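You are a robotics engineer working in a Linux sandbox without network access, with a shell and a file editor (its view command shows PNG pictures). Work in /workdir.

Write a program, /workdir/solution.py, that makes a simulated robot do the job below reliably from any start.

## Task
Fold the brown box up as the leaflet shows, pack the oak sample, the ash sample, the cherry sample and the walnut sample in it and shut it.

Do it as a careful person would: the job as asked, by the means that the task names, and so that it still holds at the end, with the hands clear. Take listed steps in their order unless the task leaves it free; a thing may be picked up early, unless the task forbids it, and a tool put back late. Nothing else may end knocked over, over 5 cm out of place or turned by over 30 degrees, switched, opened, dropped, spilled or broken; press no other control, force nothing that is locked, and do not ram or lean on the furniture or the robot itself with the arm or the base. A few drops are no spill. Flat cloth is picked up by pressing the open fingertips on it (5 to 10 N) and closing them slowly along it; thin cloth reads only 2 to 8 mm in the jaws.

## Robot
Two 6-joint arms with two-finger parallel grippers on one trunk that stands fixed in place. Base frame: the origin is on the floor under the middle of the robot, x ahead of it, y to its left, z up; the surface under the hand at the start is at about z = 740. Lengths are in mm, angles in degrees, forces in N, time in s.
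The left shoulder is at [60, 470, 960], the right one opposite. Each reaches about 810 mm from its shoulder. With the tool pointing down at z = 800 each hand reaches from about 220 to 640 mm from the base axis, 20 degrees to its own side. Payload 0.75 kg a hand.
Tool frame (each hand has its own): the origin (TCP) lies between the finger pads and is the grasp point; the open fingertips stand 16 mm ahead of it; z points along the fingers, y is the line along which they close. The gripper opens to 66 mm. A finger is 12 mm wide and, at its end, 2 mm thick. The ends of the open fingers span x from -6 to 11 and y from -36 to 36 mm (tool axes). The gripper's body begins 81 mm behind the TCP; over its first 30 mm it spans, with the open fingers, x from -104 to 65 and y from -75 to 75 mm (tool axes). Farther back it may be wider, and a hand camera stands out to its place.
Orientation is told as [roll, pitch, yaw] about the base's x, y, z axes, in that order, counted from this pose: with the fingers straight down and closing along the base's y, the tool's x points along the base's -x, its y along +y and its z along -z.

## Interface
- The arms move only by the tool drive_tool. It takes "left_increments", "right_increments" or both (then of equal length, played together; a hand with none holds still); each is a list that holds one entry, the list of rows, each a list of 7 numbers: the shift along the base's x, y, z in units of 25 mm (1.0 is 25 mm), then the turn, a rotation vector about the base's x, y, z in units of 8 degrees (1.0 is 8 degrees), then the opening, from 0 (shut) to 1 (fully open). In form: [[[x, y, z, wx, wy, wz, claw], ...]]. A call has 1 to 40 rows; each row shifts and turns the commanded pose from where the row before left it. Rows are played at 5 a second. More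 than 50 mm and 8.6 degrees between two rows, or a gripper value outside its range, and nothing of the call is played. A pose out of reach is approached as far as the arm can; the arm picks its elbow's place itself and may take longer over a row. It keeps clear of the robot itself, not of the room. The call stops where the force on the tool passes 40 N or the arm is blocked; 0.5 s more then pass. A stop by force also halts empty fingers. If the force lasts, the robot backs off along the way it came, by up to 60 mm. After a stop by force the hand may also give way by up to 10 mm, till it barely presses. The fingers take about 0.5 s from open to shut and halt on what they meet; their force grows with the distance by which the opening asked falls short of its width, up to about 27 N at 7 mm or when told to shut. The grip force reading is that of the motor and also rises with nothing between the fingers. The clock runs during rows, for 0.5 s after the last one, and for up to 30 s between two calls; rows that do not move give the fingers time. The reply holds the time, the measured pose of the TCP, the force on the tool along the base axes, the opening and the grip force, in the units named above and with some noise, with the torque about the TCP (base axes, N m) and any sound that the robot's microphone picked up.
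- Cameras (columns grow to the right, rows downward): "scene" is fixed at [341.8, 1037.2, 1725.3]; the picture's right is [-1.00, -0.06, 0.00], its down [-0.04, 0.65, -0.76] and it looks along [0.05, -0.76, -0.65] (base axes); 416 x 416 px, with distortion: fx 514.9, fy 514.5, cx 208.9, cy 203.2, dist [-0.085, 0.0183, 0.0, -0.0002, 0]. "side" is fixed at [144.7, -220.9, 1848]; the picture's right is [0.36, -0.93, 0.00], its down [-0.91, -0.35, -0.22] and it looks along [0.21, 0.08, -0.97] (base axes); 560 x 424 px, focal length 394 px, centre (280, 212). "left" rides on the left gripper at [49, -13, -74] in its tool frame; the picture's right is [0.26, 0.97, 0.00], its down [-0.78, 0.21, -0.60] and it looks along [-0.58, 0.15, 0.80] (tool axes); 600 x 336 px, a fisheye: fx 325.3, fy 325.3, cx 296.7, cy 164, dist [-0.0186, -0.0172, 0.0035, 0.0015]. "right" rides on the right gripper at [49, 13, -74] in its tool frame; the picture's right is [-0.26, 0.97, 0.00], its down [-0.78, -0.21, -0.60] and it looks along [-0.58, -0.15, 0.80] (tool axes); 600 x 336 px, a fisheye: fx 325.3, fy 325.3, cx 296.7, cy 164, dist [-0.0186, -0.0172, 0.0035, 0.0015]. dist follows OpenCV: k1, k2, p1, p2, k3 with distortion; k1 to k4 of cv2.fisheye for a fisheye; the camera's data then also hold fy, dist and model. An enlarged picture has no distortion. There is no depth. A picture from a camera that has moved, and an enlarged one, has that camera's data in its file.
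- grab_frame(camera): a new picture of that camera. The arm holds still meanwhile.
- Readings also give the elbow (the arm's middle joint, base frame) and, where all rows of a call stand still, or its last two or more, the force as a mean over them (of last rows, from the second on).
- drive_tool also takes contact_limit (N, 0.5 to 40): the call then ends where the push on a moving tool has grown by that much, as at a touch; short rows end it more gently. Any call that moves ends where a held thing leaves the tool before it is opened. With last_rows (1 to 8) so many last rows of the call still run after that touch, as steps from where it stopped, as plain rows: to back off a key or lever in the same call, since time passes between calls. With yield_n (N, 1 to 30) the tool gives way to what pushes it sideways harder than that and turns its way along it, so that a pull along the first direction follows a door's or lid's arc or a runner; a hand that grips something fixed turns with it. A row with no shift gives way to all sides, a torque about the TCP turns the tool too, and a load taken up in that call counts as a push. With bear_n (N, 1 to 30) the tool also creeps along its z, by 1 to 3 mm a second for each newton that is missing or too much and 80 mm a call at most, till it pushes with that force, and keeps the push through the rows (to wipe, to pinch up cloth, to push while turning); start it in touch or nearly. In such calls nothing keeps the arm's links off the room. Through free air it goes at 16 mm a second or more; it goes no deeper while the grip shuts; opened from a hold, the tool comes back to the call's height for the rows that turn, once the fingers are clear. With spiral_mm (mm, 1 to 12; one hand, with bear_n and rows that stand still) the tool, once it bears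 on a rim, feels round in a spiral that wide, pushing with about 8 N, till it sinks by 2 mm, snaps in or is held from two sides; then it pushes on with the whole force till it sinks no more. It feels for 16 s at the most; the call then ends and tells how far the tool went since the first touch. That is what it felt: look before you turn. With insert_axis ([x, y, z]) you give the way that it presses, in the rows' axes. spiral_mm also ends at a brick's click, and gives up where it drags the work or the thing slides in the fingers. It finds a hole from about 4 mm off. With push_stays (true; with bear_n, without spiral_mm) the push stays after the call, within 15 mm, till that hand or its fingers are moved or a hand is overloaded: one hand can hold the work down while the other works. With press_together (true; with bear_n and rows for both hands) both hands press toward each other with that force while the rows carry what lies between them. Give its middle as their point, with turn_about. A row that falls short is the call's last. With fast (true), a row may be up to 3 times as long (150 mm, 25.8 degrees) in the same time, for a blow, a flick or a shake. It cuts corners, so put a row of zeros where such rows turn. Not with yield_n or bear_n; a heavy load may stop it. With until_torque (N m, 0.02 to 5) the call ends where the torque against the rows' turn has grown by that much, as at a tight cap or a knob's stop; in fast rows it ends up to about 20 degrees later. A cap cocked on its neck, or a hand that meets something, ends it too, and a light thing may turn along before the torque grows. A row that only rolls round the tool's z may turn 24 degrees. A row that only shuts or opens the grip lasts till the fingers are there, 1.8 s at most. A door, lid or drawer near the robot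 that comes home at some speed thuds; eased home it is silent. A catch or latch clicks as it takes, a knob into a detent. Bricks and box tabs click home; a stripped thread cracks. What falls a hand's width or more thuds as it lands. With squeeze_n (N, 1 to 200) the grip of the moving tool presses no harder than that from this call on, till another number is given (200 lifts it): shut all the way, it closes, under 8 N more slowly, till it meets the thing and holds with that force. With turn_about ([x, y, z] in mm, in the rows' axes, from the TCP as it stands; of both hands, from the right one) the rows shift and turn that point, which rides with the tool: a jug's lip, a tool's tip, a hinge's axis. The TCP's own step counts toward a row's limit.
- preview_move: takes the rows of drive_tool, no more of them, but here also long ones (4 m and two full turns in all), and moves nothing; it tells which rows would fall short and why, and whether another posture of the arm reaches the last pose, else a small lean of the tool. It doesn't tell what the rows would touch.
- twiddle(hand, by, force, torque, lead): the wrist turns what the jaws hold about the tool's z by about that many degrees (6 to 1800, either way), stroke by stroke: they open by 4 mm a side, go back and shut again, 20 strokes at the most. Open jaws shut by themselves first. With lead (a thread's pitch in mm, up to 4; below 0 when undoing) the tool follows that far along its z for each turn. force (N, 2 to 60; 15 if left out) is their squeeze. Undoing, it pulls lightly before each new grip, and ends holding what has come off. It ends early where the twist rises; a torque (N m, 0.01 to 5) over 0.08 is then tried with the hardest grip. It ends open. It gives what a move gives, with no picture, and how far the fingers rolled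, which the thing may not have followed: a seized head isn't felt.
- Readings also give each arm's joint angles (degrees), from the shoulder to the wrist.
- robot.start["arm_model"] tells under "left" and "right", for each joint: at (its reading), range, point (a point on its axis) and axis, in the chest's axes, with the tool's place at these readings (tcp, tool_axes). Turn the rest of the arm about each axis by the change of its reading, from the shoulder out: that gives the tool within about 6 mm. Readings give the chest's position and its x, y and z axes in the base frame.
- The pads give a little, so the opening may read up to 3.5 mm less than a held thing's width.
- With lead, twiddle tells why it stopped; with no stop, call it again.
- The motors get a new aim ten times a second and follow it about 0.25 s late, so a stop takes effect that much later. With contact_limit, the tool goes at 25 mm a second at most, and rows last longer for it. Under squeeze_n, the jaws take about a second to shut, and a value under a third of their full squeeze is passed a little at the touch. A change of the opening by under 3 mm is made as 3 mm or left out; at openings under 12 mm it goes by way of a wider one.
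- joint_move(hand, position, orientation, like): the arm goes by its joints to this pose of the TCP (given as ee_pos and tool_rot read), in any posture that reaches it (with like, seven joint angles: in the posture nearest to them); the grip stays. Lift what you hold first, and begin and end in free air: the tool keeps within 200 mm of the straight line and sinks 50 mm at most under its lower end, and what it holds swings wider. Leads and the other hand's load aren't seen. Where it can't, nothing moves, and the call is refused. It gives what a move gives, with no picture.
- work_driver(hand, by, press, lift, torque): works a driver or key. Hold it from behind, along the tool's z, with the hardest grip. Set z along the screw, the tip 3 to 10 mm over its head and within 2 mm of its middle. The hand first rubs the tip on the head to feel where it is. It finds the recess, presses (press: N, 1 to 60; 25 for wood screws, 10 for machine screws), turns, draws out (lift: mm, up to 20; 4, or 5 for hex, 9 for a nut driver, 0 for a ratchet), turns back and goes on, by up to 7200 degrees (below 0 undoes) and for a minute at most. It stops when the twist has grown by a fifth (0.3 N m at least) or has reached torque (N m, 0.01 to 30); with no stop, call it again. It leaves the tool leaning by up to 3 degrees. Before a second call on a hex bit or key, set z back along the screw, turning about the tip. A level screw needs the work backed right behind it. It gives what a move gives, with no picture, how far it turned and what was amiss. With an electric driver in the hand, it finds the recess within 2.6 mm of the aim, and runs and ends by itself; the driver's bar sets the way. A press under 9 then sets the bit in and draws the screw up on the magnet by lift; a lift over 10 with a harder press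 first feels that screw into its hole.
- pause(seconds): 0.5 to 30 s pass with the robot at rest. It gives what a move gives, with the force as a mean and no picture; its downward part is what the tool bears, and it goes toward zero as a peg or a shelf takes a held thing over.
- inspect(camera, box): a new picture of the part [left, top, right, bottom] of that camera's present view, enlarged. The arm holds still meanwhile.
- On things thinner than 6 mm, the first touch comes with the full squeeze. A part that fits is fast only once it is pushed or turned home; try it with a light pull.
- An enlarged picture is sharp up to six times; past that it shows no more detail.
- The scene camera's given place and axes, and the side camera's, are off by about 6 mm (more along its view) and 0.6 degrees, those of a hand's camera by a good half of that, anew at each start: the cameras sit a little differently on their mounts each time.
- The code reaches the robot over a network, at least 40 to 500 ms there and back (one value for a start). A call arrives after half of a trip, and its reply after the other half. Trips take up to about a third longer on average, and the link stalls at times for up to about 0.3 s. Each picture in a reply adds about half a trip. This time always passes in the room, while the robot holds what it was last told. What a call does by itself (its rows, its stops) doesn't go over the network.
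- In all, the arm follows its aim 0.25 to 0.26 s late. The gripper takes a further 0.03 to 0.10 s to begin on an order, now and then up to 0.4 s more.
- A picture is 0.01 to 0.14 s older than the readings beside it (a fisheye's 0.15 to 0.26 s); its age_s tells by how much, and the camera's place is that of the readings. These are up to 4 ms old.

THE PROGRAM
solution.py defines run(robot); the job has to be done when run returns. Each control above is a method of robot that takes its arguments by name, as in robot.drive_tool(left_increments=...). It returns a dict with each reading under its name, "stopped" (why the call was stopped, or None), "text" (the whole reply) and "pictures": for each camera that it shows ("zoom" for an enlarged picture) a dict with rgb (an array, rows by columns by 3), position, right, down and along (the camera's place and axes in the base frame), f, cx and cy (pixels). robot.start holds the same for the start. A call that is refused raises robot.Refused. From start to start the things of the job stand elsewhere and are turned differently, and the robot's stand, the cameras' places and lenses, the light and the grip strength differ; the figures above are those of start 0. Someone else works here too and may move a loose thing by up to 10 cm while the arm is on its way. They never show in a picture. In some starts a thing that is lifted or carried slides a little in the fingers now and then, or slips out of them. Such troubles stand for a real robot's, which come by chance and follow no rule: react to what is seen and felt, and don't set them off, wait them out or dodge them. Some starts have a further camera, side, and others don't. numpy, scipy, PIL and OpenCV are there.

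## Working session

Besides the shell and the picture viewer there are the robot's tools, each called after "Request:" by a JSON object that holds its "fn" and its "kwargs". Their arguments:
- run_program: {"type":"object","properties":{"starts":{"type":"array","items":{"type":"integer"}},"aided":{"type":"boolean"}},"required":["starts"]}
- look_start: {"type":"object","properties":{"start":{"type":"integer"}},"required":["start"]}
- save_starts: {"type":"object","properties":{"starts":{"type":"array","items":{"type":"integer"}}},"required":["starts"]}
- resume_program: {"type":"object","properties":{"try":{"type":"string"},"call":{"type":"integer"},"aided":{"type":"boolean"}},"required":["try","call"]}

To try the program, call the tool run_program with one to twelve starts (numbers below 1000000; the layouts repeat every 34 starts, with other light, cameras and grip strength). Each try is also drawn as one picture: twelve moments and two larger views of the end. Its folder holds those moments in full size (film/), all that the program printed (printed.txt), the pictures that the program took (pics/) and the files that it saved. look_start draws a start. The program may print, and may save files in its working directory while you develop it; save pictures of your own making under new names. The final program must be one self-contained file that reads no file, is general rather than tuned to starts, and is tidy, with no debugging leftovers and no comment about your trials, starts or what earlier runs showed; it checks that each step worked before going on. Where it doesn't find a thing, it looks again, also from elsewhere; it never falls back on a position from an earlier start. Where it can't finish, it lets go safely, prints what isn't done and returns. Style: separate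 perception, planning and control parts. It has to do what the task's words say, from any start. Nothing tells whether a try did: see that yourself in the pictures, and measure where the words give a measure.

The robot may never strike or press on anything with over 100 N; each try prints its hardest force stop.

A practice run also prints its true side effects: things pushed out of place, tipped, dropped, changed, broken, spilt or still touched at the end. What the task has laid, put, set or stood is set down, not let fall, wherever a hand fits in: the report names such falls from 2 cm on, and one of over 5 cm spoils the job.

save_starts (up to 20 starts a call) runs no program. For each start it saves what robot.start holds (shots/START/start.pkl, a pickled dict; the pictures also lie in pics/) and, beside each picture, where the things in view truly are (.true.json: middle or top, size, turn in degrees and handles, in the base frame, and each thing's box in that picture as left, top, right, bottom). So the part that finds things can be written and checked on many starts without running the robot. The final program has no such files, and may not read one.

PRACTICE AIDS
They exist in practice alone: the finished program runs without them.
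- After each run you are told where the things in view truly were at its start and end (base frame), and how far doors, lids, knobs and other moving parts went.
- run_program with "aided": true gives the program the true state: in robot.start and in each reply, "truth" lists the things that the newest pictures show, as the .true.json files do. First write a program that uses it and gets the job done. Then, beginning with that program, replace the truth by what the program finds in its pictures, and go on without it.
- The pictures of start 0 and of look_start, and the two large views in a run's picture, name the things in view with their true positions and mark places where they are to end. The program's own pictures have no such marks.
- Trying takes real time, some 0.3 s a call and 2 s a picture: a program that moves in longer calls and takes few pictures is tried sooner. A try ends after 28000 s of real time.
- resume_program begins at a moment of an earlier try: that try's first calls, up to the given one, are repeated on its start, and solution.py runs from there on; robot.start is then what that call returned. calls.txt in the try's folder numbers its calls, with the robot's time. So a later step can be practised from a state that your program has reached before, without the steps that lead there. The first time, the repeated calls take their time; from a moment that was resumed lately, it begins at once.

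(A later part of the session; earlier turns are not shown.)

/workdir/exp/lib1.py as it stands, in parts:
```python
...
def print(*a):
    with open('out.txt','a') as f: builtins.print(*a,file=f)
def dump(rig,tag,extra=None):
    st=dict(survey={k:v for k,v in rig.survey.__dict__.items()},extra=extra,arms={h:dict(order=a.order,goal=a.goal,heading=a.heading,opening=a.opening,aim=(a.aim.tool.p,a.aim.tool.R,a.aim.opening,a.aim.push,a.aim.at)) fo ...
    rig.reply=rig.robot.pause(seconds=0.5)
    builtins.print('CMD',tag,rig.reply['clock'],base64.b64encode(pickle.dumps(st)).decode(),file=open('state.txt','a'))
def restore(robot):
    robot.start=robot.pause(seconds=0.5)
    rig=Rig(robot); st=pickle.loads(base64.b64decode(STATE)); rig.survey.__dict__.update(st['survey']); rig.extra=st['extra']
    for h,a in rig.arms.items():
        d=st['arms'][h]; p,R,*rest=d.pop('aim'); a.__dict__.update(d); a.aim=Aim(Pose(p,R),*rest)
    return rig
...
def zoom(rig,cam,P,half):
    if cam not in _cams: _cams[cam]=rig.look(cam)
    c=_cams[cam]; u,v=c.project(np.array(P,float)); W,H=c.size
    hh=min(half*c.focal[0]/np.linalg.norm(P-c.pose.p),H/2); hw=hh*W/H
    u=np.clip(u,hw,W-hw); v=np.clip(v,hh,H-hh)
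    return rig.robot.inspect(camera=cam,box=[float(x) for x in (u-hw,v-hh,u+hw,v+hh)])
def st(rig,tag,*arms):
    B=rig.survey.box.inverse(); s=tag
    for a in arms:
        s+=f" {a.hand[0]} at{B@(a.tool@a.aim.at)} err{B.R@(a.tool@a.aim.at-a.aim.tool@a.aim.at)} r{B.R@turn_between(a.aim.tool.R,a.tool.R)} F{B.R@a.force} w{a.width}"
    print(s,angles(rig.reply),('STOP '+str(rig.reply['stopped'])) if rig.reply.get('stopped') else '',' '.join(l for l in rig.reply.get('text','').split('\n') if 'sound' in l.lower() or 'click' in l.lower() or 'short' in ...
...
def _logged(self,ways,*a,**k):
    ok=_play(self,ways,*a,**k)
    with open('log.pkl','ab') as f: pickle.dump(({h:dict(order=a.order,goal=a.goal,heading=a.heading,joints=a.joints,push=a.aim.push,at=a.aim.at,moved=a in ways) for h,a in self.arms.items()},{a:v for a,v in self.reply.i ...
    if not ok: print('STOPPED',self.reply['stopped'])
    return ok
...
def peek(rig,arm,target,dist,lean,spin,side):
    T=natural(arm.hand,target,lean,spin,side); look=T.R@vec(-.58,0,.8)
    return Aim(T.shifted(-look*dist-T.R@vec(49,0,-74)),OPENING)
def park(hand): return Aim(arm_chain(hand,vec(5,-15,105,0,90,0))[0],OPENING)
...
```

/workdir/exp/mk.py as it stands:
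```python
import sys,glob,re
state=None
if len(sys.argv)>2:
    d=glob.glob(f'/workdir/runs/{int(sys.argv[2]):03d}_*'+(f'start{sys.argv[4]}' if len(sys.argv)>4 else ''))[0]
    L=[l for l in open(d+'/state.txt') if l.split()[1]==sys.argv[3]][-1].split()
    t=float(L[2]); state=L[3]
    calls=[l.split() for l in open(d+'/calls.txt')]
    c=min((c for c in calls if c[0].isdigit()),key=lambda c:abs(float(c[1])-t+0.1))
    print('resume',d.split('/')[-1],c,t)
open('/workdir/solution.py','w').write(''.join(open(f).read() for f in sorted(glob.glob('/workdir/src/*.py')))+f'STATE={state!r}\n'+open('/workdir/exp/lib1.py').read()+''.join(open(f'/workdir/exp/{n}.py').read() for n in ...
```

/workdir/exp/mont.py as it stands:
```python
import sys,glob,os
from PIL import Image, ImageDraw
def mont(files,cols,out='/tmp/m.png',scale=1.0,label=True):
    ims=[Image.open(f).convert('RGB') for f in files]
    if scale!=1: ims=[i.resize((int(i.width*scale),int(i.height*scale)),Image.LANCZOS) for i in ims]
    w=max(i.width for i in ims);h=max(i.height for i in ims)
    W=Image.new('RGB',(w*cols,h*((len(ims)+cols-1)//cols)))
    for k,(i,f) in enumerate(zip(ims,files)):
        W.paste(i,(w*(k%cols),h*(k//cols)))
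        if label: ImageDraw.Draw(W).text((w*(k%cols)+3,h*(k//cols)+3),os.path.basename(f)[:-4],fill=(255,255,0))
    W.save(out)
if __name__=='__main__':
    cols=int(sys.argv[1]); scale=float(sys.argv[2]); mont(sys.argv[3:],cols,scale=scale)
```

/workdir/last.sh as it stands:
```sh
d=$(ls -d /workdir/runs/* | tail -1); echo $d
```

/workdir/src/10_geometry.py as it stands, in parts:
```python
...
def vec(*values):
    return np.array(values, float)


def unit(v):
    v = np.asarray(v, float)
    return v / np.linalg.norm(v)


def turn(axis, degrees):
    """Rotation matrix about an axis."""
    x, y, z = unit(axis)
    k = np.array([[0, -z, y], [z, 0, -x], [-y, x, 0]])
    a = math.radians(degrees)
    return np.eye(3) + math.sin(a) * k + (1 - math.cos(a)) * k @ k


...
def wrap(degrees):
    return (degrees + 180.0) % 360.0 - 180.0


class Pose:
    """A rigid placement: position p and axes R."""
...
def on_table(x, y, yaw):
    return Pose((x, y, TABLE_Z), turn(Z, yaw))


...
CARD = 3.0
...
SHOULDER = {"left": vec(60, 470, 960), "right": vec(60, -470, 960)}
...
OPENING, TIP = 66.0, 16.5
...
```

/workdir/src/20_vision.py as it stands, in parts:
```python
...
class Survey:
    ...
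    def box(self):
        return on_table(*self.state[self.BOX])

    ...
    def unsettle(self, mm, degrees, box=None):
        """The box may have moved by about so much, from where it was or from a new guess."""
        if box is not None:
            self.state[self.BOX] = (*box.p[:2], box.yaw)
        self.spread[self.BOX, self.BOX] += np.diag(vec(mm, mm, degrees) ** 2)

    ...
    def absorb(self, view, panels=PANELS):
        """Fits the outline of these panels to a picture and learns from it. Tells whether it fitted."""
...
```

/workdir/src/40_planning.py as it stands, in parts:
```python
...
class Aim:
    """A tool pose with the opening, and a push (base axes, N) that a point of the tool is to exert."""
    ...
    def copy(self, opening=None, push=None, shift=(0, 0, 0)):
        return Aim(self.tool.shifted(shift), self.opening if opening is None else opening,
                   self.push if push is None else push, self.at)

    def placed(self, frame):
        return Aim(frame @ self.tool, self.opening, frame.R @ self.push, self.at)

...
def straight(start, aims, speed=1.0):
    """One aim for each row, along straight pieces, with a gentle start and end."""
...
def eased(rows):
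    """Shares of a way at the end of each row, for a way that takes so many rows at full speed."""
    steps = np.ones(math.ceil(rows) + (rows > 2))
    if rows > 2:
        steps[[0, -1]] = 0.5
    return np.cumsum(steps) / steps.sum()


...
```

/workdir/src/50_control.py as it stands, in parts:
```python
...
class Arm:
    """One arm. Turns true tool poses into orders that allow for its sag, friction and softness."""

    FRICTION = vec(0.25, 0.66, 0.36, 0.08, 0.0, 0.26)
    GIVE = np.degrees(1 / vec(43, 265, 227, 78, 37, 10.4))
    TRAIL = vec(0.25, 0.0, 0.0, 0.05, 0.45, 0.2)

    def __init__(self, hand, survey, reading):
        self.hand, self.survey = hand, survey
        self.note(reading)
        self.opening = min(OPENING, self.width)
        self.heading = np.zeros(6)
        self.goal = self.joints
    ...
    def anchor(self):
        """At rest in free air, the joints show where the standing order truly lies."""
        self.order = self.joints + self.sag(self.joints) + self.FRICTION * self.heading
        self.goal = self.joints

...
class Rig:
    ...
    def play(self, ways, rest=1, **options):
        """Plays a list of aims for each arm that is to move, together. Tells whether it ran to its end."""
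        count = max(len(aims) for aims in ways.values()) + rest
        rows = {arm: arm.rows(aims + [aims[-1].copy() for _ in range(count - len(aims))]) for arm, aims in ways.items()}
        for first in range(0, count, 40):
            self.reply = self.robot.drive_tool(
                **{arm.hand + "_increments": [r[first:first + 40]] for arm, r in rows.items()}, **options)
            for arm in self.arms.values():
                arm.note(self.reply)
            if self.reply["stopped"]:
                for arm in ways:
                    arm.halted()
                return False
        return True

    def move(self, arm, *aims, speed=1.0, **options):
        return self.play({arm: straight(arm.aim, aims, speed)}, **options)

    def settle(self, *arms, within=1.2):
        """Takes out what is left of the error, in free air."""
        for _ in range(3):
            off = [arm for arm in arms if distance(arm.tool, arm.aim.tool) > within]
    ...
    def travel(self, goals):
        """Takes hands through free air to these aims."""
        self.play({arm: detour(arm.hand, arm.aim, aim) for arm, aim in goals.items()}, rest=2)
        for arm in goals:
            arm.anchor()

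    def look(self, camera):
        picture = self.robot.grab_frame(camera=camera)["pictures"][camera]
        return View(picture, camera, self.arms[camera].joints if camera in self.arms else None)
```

View /tmp/m.png

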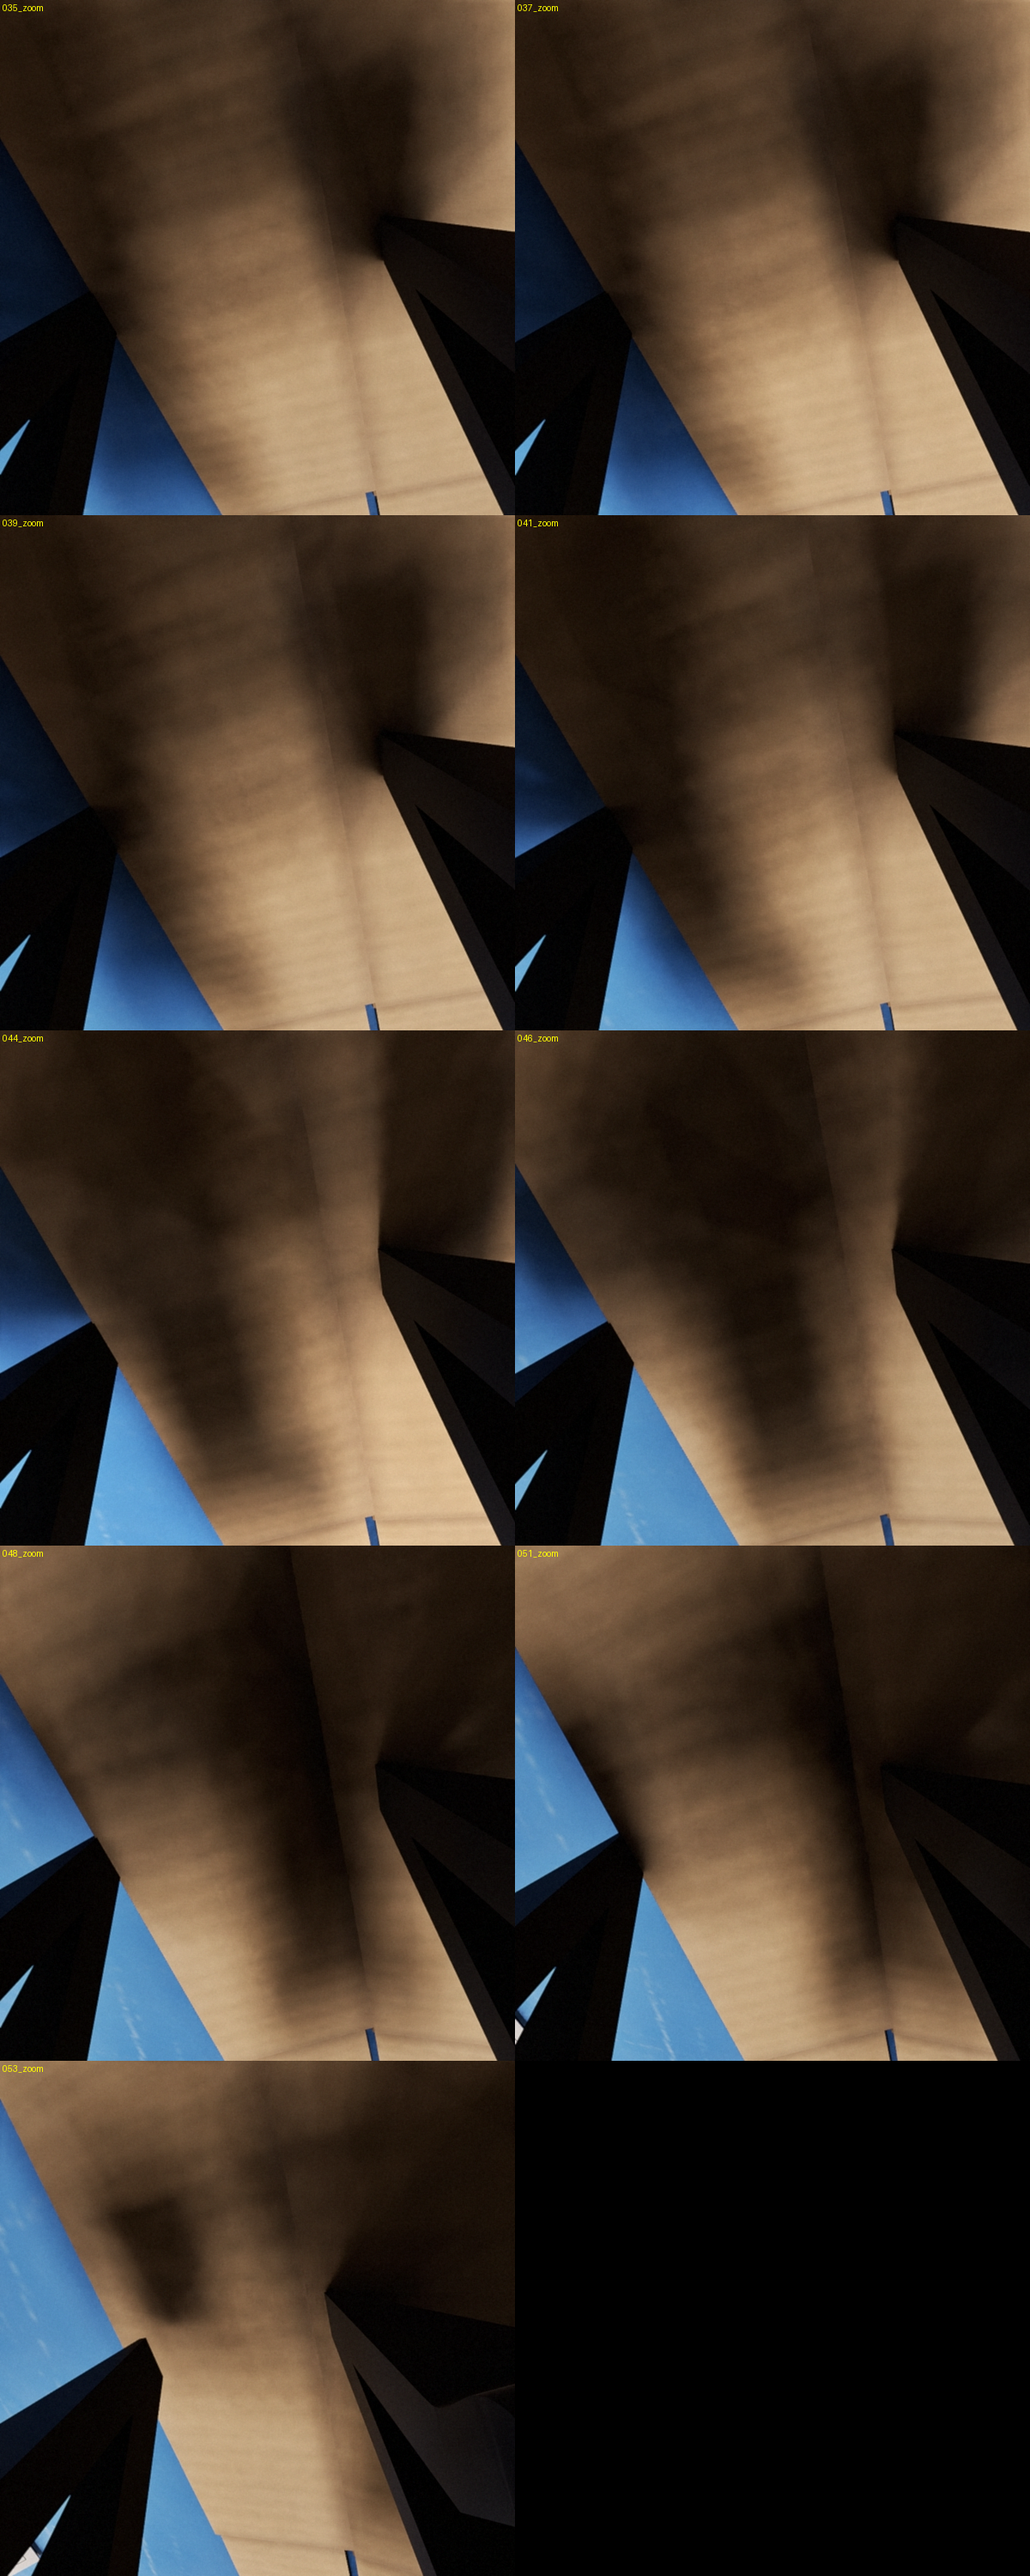

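```bash
cd /workdir
python3 - <<'E'
s=open('src/50_control.py').read()
s=s.replace("vec(43, 265, 227, 78, 37, 10.4)","vec(46, 200, 190, 100, 90, 10.4)")
s=s.replace('''                return False
        return True

    def move''','''                return False
            if "out of reach" in self.reply["text"]:
                for arm in ways:
                    arm.anchor()
                    arm.aim = Aim(arm.tool, arm.opening)
                return False
        return True

    def move''')
open('src/50_control.py','w').write(s)
s=open('src/40_planning.py').read()
s+='''

def upright(camera_side):
    """Fingers straight down, with the hand's camera toward this side."""
    return np.column_stack([camera_side, np.cross(-Z, camera_side), -Z])


def leaning(R, toward, degrees):
    """The same hand with its upper end leant toward a level direction."""
    return turn(np.cross(Z, toward), degrees) @ R


def fingertip(point, R, opening=0.0, side=None, push=(0, 0, 0)):
    """The aim that puts the shut fingers' tip, or that of the open finger on this side, at a point."""
    at = vec(0, 0 if side is None else np.sign(R[:, 1] @ side) * opening / 2, TIP)
    return Aim(Pose(point - R @ at, R), opening, push, at)


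def facing(hand, point, lean=0.0):
    """The arm's easiest orientation at a point, leant toward its shoulder."""
    back = unit((SHOULDER[hand] - point) * vec(1, 1, 0))
    return leaning(upright(back), back, lean)


class Fold:
    """A flat panel that one hand folds up: a finger presses inside the crease, the other takes the free edge."""

    def __init__(self, name, crease, outward, width, R):
        self.name, self.crease, self.outward, self.width, self.R = name, crease, outward, width, R

    def aim(self, roll, opening, inset=10.0, lift=0.0, press=0.0):
        R = leaning(self.R, -self.outward, roll)
        return fingertip(self.crease - inset * self.outward + (CARD + lift) * Z, R, opening, -self.outward,
                         -press * (Z + 0.22 * self.outward * (roll > -3)))
'''
open('src/40_planning.py','w').write(s)
s=open('exp/lib1.py').read()
s=s.replace("if not ok: print('STOPPED',self.reply['stopped'])","if not ok: print('STOPPED',self.reply['stopped'],[l[:200] for l in self.reply['text'].split('\\n') if 'reach' in l])")
open('exp/lib1.py','w').write(s)
E
cat > exp/steps.py <<'E'
def see(rig,hand,mm=5,deg=2):
    S=rig.survey; S.unsettle(mm,deg); ok=S.absorb(rig.look(hand)); print('see',hand,ok,np.array(S.quality),S.state[36:]); return ok
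def drag(rig,target):
    S=rig.survey; L,R=rig.arms['left'],rig.arms['right']; spots={R:vec(0,-70,CARD),L:vec(0,260,CARD)}
    def aim(arm,box,lift=0,press=0,way=0*X):
        P=box@spots[arm]; return fingertip(P+Z*lift,facing(arm.hand,P,max(0,(np.linalg.norm((P-SHOULDER[arm.hand])[:2])-520)/3)),0,push=press*(-Z+0.35*way))
    B=S.box
    rig.travel({a:aim(a,B,12) for a in spots}); rig.play({a:straight(a.aim,[aim(a,B,0,9)]) for a in spots}); st(rig,'press',R,L)
    n=12; boxes=[on_table(*(B.p+(target.p-B.p)*t)[:2],B.yaw+wrap(target.yaw-B.yaw)*t) for t in eased(n)]
    way={a:unit(target@spots[a]-B@spots[a]) for a in spots}
    rig.play({a:[aim(a,b,0,9,way[a]) for b in boxes] for a in spots},rest=2); S.unsettle(10,3,target); st(rig,'dragged',R,L)
    rig.play({a:straight(a.aim,[aim(a,target,0,0),aim(a,target,15,0)]) for a in spots}); st(rig,'up',R,L)
def fold(rig,arm,f,over=28):
    S=rig.survey; h=arm.hand
    def s2(tag): st(rig,f'{tag} Q{rig.reply[h+"_gripper_force"]}',arm)
    A=lambda *a,**k: f.aim(*a,**k).placed(S.box)
    rig.travel({arm:A(-3.2,66,lift=40)}); see(rig,h)
    rig.move(arm,A(-3.2,66,lift=4)); rig.settle(arm,within=1.5); s2('low')
    rig.move(arm,A(-3.2,66,press=24)); s2('press')
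    rig.play({arm:[arm.aim.copy(opening=f.width-10)]},squeeze_n=11,rest=0); s2('squeeze')
    w=arm.width+2
    rig.move(arm,*[A(r,w,press=24).copy(opening=f.width-10) for r in (-2.9,5,13,21,28,35)],rest=0); s2('rolled')
    rig.move(arm,A(35,66,press=8),A(20,66,press=8),A(0,66,press=8),rest=0); s2('back')
    for i in range(3):
        rig.move(arm,A(-2,66,press=20),*[A(r,w,press=p,inset=n) for r,w,p,n in ((-2,52,20,10),(6,40,20,10),(14,25,15,8),(21,10,10,4),(over,0,6,1.5))],speed=0.6,rest=2); s2('closed')
        done=arm.width<8
        if done: break
        rig.move(arm,A(over,66,press=8),A(14,66,press=8),A(0,66,press=8),rest=0); s2('back')
    rig.move(arm,A(over,30,lift=2,inset=10),A(5,40,lift=5,inset=20),A(5,40,lift=65,inset=20)); s2('free')
E
cat > exp/e12.py <<'E'
def run(robot):
    rig=restore(robot); S=rig.survey; L,R=rig.arms['left'],rig.arms['right']
    drag(rig,on_table(392,-55,0))
    rig.travel({L:park('left'),R:peek(rig,R,S.box@vec(0,-60,0),280,0,0,0)}); see(rig,'right')
    zoom(rig,'side',S.box@vec(0,0,0),220)
    dump(rig,'dragged')
    for s,y,lean in ((1,-40,6),(-1,-30,0)):
        fold(rig,R,Fold('side',vec(s*86.5,y,0),s*X,50.5,leaning(upright(-Y),-Y,lean)))
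        dump(rig,f'side{s}')
    zoom(rig,'scene',S.box@vec(0,0,0),180)
E
python3 exp/mk.py steps+e12 13 cal
```

```text
resume 013_start0 ['16', '23.7', 's', 'pause'] 23.7
```

Request:
{"fn": "resume_program", "kwargs": {"try": "013_start0", "call": 16, "aided": true}}

```text
start 0: the program ran to its end; ended at 144 s after 44 calls; force stops 0; side effects: none; picture: runs/019_start0/film.png
truly, at the start (base frame, mm): brown box middle [342.0, -49.0, 741.0], turned 9.0 degrees; oak sample middle [439.0, 334.0, 750.0], turned 92.0 degrees; brown box inside top [342.0, -47.0, 743.0], turned 9.0 degrees; ash sample middle [270.0, -350.0, 750.0], turned 50.0 degrees; cherry sample middle [660.0, 392.0, 750.0], turned 11.0 degrees; walnut sample middle [548.0, -415.0, 750.0], turned -151.0 degrees; brown box right lid wing middle [407.0, 195.0, 741.0], turned to 0.0 degrees (shut 90.0, open 0.0); brown box right back ear middle [435.0, 83.0, 741.0], turned to 0.0 degrees (shut 90.0, open 0.0); brown box lid middle [308.0, 177.0, 741.0], turned to 0.0 degrees (shut 90.0, open 0.0); brown box back wall middle [325.0, 66.0, 741.0], turned to -0.0 degrees (shut 90.0, open 0.0); brown box inner wall middle [369.0, -220.0, 741.0], turned to 0.0 degrees (shut 90.0, open 0.0); brown box wall top middle [365.0, -192.0, 741.0], turned to -0.0 degrees (shut 90.0, open 0.0); brown box front wall middle [360.0, -164.0, 741.0], turned to -0.0 degrees (shut 90.0, open 0.0); brown box right front ear middle [471.0, -148.0, 741.0], turned to -0.0 degrees (shut 90.0, open 0.0); brown box lid flap middle [291.0, 282.0, 741.0], turned to 0.0 degrees (shut 90.0, open 0.0); brown box right side middle [453.0, -32.0, 741.0], turned to 0.0 degrees (shut 90.0, open 0.0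)
truly, at the end (base frame, mm): brown box middle [405.0, -33.0, 741.0], turned 2.0 degrees; oak sample middle [466.0, 350.0, 750.0], turned 125.0 degrees; brown box inside top [404.0, -31.0, 743.0], turned 2.0 degrees; ash sample middle [270.0, -350.0, 750.0], turned 50.0 degrees; cherry sample middle [660.0, 392.0, 750.0], turned 11.0 degrees; walnut sample middle [548.0, -415.0, 750.0], turned -151.0 degrees; brown box left side middle [295.0, -38.0, 751.0], turned to 22.4 degrees (shut 90.0, open 0.0); brown box left front ear middle [300.0, -155.0, 751.0], turned to 0.2 degrees (shut 90.0, open 0.0); brown box front wall middle [410.0, -150.0, 742.0], turned to 0.0 degrees (shut 90.0, open 0.0); brown box wall top middle [411.0, -178.0, 742.0], turned to 0.0 degrees (shut 90.0, open 0.0); brown box left back ear middle [290.0, 78.0, 751.0], turned to 0.1 degrees (shut 90.0, open 0.0); brown box inner wall middle [412.0, -206.0, 742.0], turned to -0.0 degrees (shut 90.0, open 0.0); brown box back wall middle [399.0, 84.0, 741.0], turned to -0.0 degrees (shut 90.0, open 0.0); brown box right side middle [515.0, -28.0, 750.0], turned to 19.4 degrees (shut 90.0, open 0.0); brown box right front ear middle [520.0, -146.0, 750.0], turned to 0.0 degrees (shut 90.0, open 0.0); brown box right back ear middle [509.0, 88.0, 750.0], turned to -0.0 degrees (shut 90.0, open 0.0)
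truly, parts that move: brown box right lid wing turns from 90 (shut) to 0 (open) degrees: 0 at the start, 0 to 0.2 on the way, 0.2 at the end; brown box right back ear turns from 90 (shut) to 0 (open) degrees: 0 at the start, 0 to 0 on the way, -0 at the end; brown box lid turns from 90 (shut) to 0 (open) degrees: 0 at the start, 0 to 0 on the way, 0 at the end; brown box back wall turns from 90 (shut) to 0 (open) degrees: -0 at the start, -0 to 0.1 on the way, -0 at the end; brown box inner wall turns from 90 (shut) to 0 (open) degrees: 0 at the start, 0 to 0 on the way, -0 at the end; brown box wall top turns from 90 (shut) to 0 (open) degrees: -0 at the start, -0 to -0 on the way, 0 at the end; brown box front wall turns from 90 (shut) to 0 (open) degrees: -0 at the start, -0 to 0.3 on the way, 0 at the end; brown box right front ear turns from 90 (shut) to 0 (open) degrees: -0 at the start, -0 to -0 on the way, 0 at the end
```

```bash
cd /workdir; d=$(./last.sh); cat $d/out.txt | cut -c1-260; python3 exp/mont.py 2 1.0 $(ls $d/pics/*zoom*.png | tail -n 2)
```

```text
press r at[ -2.5 -73.8   0.5] err[-2.5 -3.8 -2.5] r[-0.3  0.9 -0.6] F[-2.4 -3.3 15.6] w0.0 l at[ -1.9 263.5   1.4] err[-1.9  3.5 -1.6] r[ 0.7  0.6 -0.3] F[ 0.9  1.3 17.4] w0.0  box[342, -49, 741] 9/0  
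dragged r at[  2.9 -75.6   0.7] err[ 2.9 -5.6 -2.3] r[-0.4  1.1 -1.1] F[-7.1 -3.8 12.4] w0.0 l at[ -2.2 263.1   1. ] err[-2.2  3.1 -2. ] r[0.5 1.  0.1] F[-8.7  3.9 12.7] w0.0  box[397, -54, 741] 3/0  
up r at[  4.8 -71.8  19. ] err[ 4.8 -1.8  1. ] r[ 0.1  0.2 -0.8] F[ 3.6  2.  -2.5] w0.0 l at[  1.4 261.   18.9] err[1.4 1.  0.9] r[-0.   0.1  0.2] F[ 1.  -0.9 -3.9] w0.0  box[397, -54, 742] 3/0  
see right True [231.  419.    0.1   0.9] [391.4 -54.5   2.9]
see right True [167.  217.    0.1   0.5] [390.  -53.9   2.7]
low Q0.0 r at[ 77.1 -39.4   6.6] err[ 0.6  0.6 -0.4] r[ 0.1 -0.1 -0. ] F[0.  0.6 0.7] w65.5  box[397, -54, 742] 3/0  
press Q0.0 r at[ 77.5 -40.8   0.5] err[ 1.  -0.8 -2.5] r[-0.1 -0.3  0.4] F[ 1.5  2.3 31.4] w64.0  box[397, -54, 742] 3/0  
squeeze Q9.3 r at[ 79.4 -40.8   0.5] err[ 2.9 -0.8 -2.5] r[ 0.2 -0.5  0.4] F[ 1.3  0.7 28.1] w57.1  box[401, -55, 741] 4/0  
rolled Q0.0 r at[ 70.2 -40.1  -3.6] err[-6.3 -0.1 -6.6] r[-1.3  0.1  1.4] F[ 7.7  2.2 18.4] w40.0 rs=15 box[396, -54, 741] 4/0  
back Q0.2 r at[ 71.5 -40.1   0.8] err[-5.  -0.1 -2.2] r[-0.7  0.5  0.7] F[-7.7 -8.2 14.5] w66.0 rs=15 box[390, -53, 741] 3/0  
closed Q10.5 r at[ 92.1 -37.   13.7] err[ 7.1  3.  10.7] r[ 1.4 -1.1 -0.5] F[6.1 2.9 7.1] w44.4 rs=47 box[382, -54, 741] 3/0  
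back Q0.2 r at[ 68.2 -37.6   0.9] err[-8.3  2.4 -2.1] r[-0.7  0.9  0.9] F[-5.9 -4.3 14.3] w66.0 rs=21 box[379, -55, 742] 3/0  
closed Q10.2 r at[ 90.6 -35.6  13.8] err[ 5.6  4.4 10.8] r[ 1.4 -1.2 -0.7] F[4.3 1.3 8.8] w44.2 rs=47 box[380, -54, 741] 4/0  
back Q0.1 r at[ 67.7 -36.1   1. ] err[-8.8  3.9 -2. ] r[-0.8  0.8  1.2] F[-9.7 -6.5 13.4] w66.0 rs=22 box[378, -55, 741] 4/0  
closed Q9.9 r at[ 89.7 -34.5  13.3] err[ 4.7  5.5 10.3] r[ 1.6 -0.9 -0.3] F[4.4 2.4 8.7] w43.9 rs=49 box[379, -55, 741] 4/0  
back Q0.1 r at[ 66.9 -36.4   0.9] err[-9.6  3.6 -2.1] r[-0.9  0.8  1.2] F[-9.7 -6.7 13.5] w66.0 rs=24 box[378, -56, 742] 4/0  
free Q0.0 r at[ 69.4 -40.2  67.4] err[ 2.9 -0.2 -0.6] r[ 0.3 -0.4 -0.2] F[ 3.3  2.7 -2.4] w40.8 rs=19 box[379, -52, 741] 3/0  
see right True [ 75.  153.    0.2   3.5] [372.8 -52.3   2.5]
low Q0.1 r at[-76.4 -29.3   7.4] err[0.1 0.7 0.4] r[ 0.1  0.1 -0.1] F[1.4 0.1 1.5] w63.9 rs=19 box[379, -52, 741] 3/0  
STOPPED None ["right hand out of reach, approached as far as the arm can: row 3 (row 3: the arm would meet the robot's body; short by 11.0 mm and 1.0 degrees)"]
press Q0.0 r at[-111.7  -33.4   -0.7] err[0. 0. 0.] r[0. 0. 0.] F[1.6 1.1 8. ] w63.6 rs=19 box[379, -52, 741] 3/0  right hand out of reach, approached as far as the arm can: row 3 (row 3: the arm would meet the robot's body; short by 11.0 mm and 1.0 degrees)
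squeeze Q8.7 r at[-112.5  -33.2   -0.8] err[-0.8  0.2 -0.1] r[-0.1 -0.1  0.2] F[ 0.6 -0.5 10.9] w54.4 rs=19 box[376, -53, 741] 2/0  
rolled Q9.2 r at[-83.3 -33.7  -0.5] err[-6.8 -3.7 -3.5] r[-0.5  1.2  0.5] F[-15.4  -7.7  34. ] w51.8 ls=43 rs=19 box[376, -53, 741] 2/0  
back Q0.1 r at[-75.2 -30.9   0.8] err[ 1.3 -0.9 -2.2] r[-0.2  0.1 -0. ] F[1.3 5.1 4.5] w65.8 ls=17 rs=19 box[385, -50, 741] 3/0  
closed Q9.5 r at[-91.2 -28.   12.8] err[-6.2  2.   9.8] r[-0.4  1.1  0.4] F[-8.8 -7.  25.6] w49.0 ls=51 rs=19 box[391, -47, 741] 3/0  
back Q0.1 r at[-73.2 -32.4   0.5] err[ 3.3 -2.4 -2.5] r[-0.2 -0.1 -0.1] F[3.6 5.5 4.5] w66.0 ls=22 rs=19 box[390, -51, 741] 3/0  
closed Q8.2 r at[-89.9 -29.3  12. ] err[-4.9  0.7  9. ] r[-0.5  0.8  0.6] F[-11.9  -9.8  26.5] w45.4 ls=51 rs=19 box[394, -48, 741] 3/0  
back Q0.0 r at[-71.1 -35.1   0.8] err[ 5.4 -5.1 -2.2] r[-0.3  0.2 -0.5] F[3.1 4.4 5.4] w66.0 ls=24 rs=19 box[395, -49, 741] 3/0  
closed Q10.3 r at[-87.9 -33.3  11.5] err[-2.9 -3.3  8.5] r[-0.8  0.9  0.1] F[-9.6 -8.2 26.4] w43.0 ls=52 rs=19 box[397, -47, 741] 3/0  
back Q0.0 r at[-67.2 -38.2   0.9] err[ 9.3 -8.2 -2.1] r[-0.7 -0.  -0.9] F[5.1 3.3 4.2] w66.0 ls=26 rs=19 box[399, -45, 742] 3/0  
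free Q0.1 r at[-69.1 -34.2  63.6] err[-2.6 -4.2 -4.4] r[-1.   0.3  0.3] F[-0.1  0.6 -3. ] w39.9 ls=22 rs=19 box[405, -33, 741] 2/0  
```

```bash
cd /workdir; ls; wc -l src/* exp/*.py
```

```text
exp
last.sh
pics
runs
shots
solution.py
src
start0
   11 src/00_head.py
  172 src/10_geometry.py
  238 src/20_vision.py
  102 src/40_planning.py
  136 src/50_control.py
   29 exp/dev.py
   40 exp/e1.py
   22 exp/e10.py
   25 exp/e11.py
   10 exp/e12.py
   20 exp/e2.py
   17 exp/e3.py
   20 exp/e4.py
   14 exp/e5.py
   22 exp/e6.py
   28 exp/e7.py
   24 exp/e8.py
   34 exp/e9.py
  130 exp/lib0.py
   55 exp/lib1.py
   10 exp/mk.py
   13 exp/mont.py
   28 exp/pnp.py
   29 exp/steps.py
 1229 total
```

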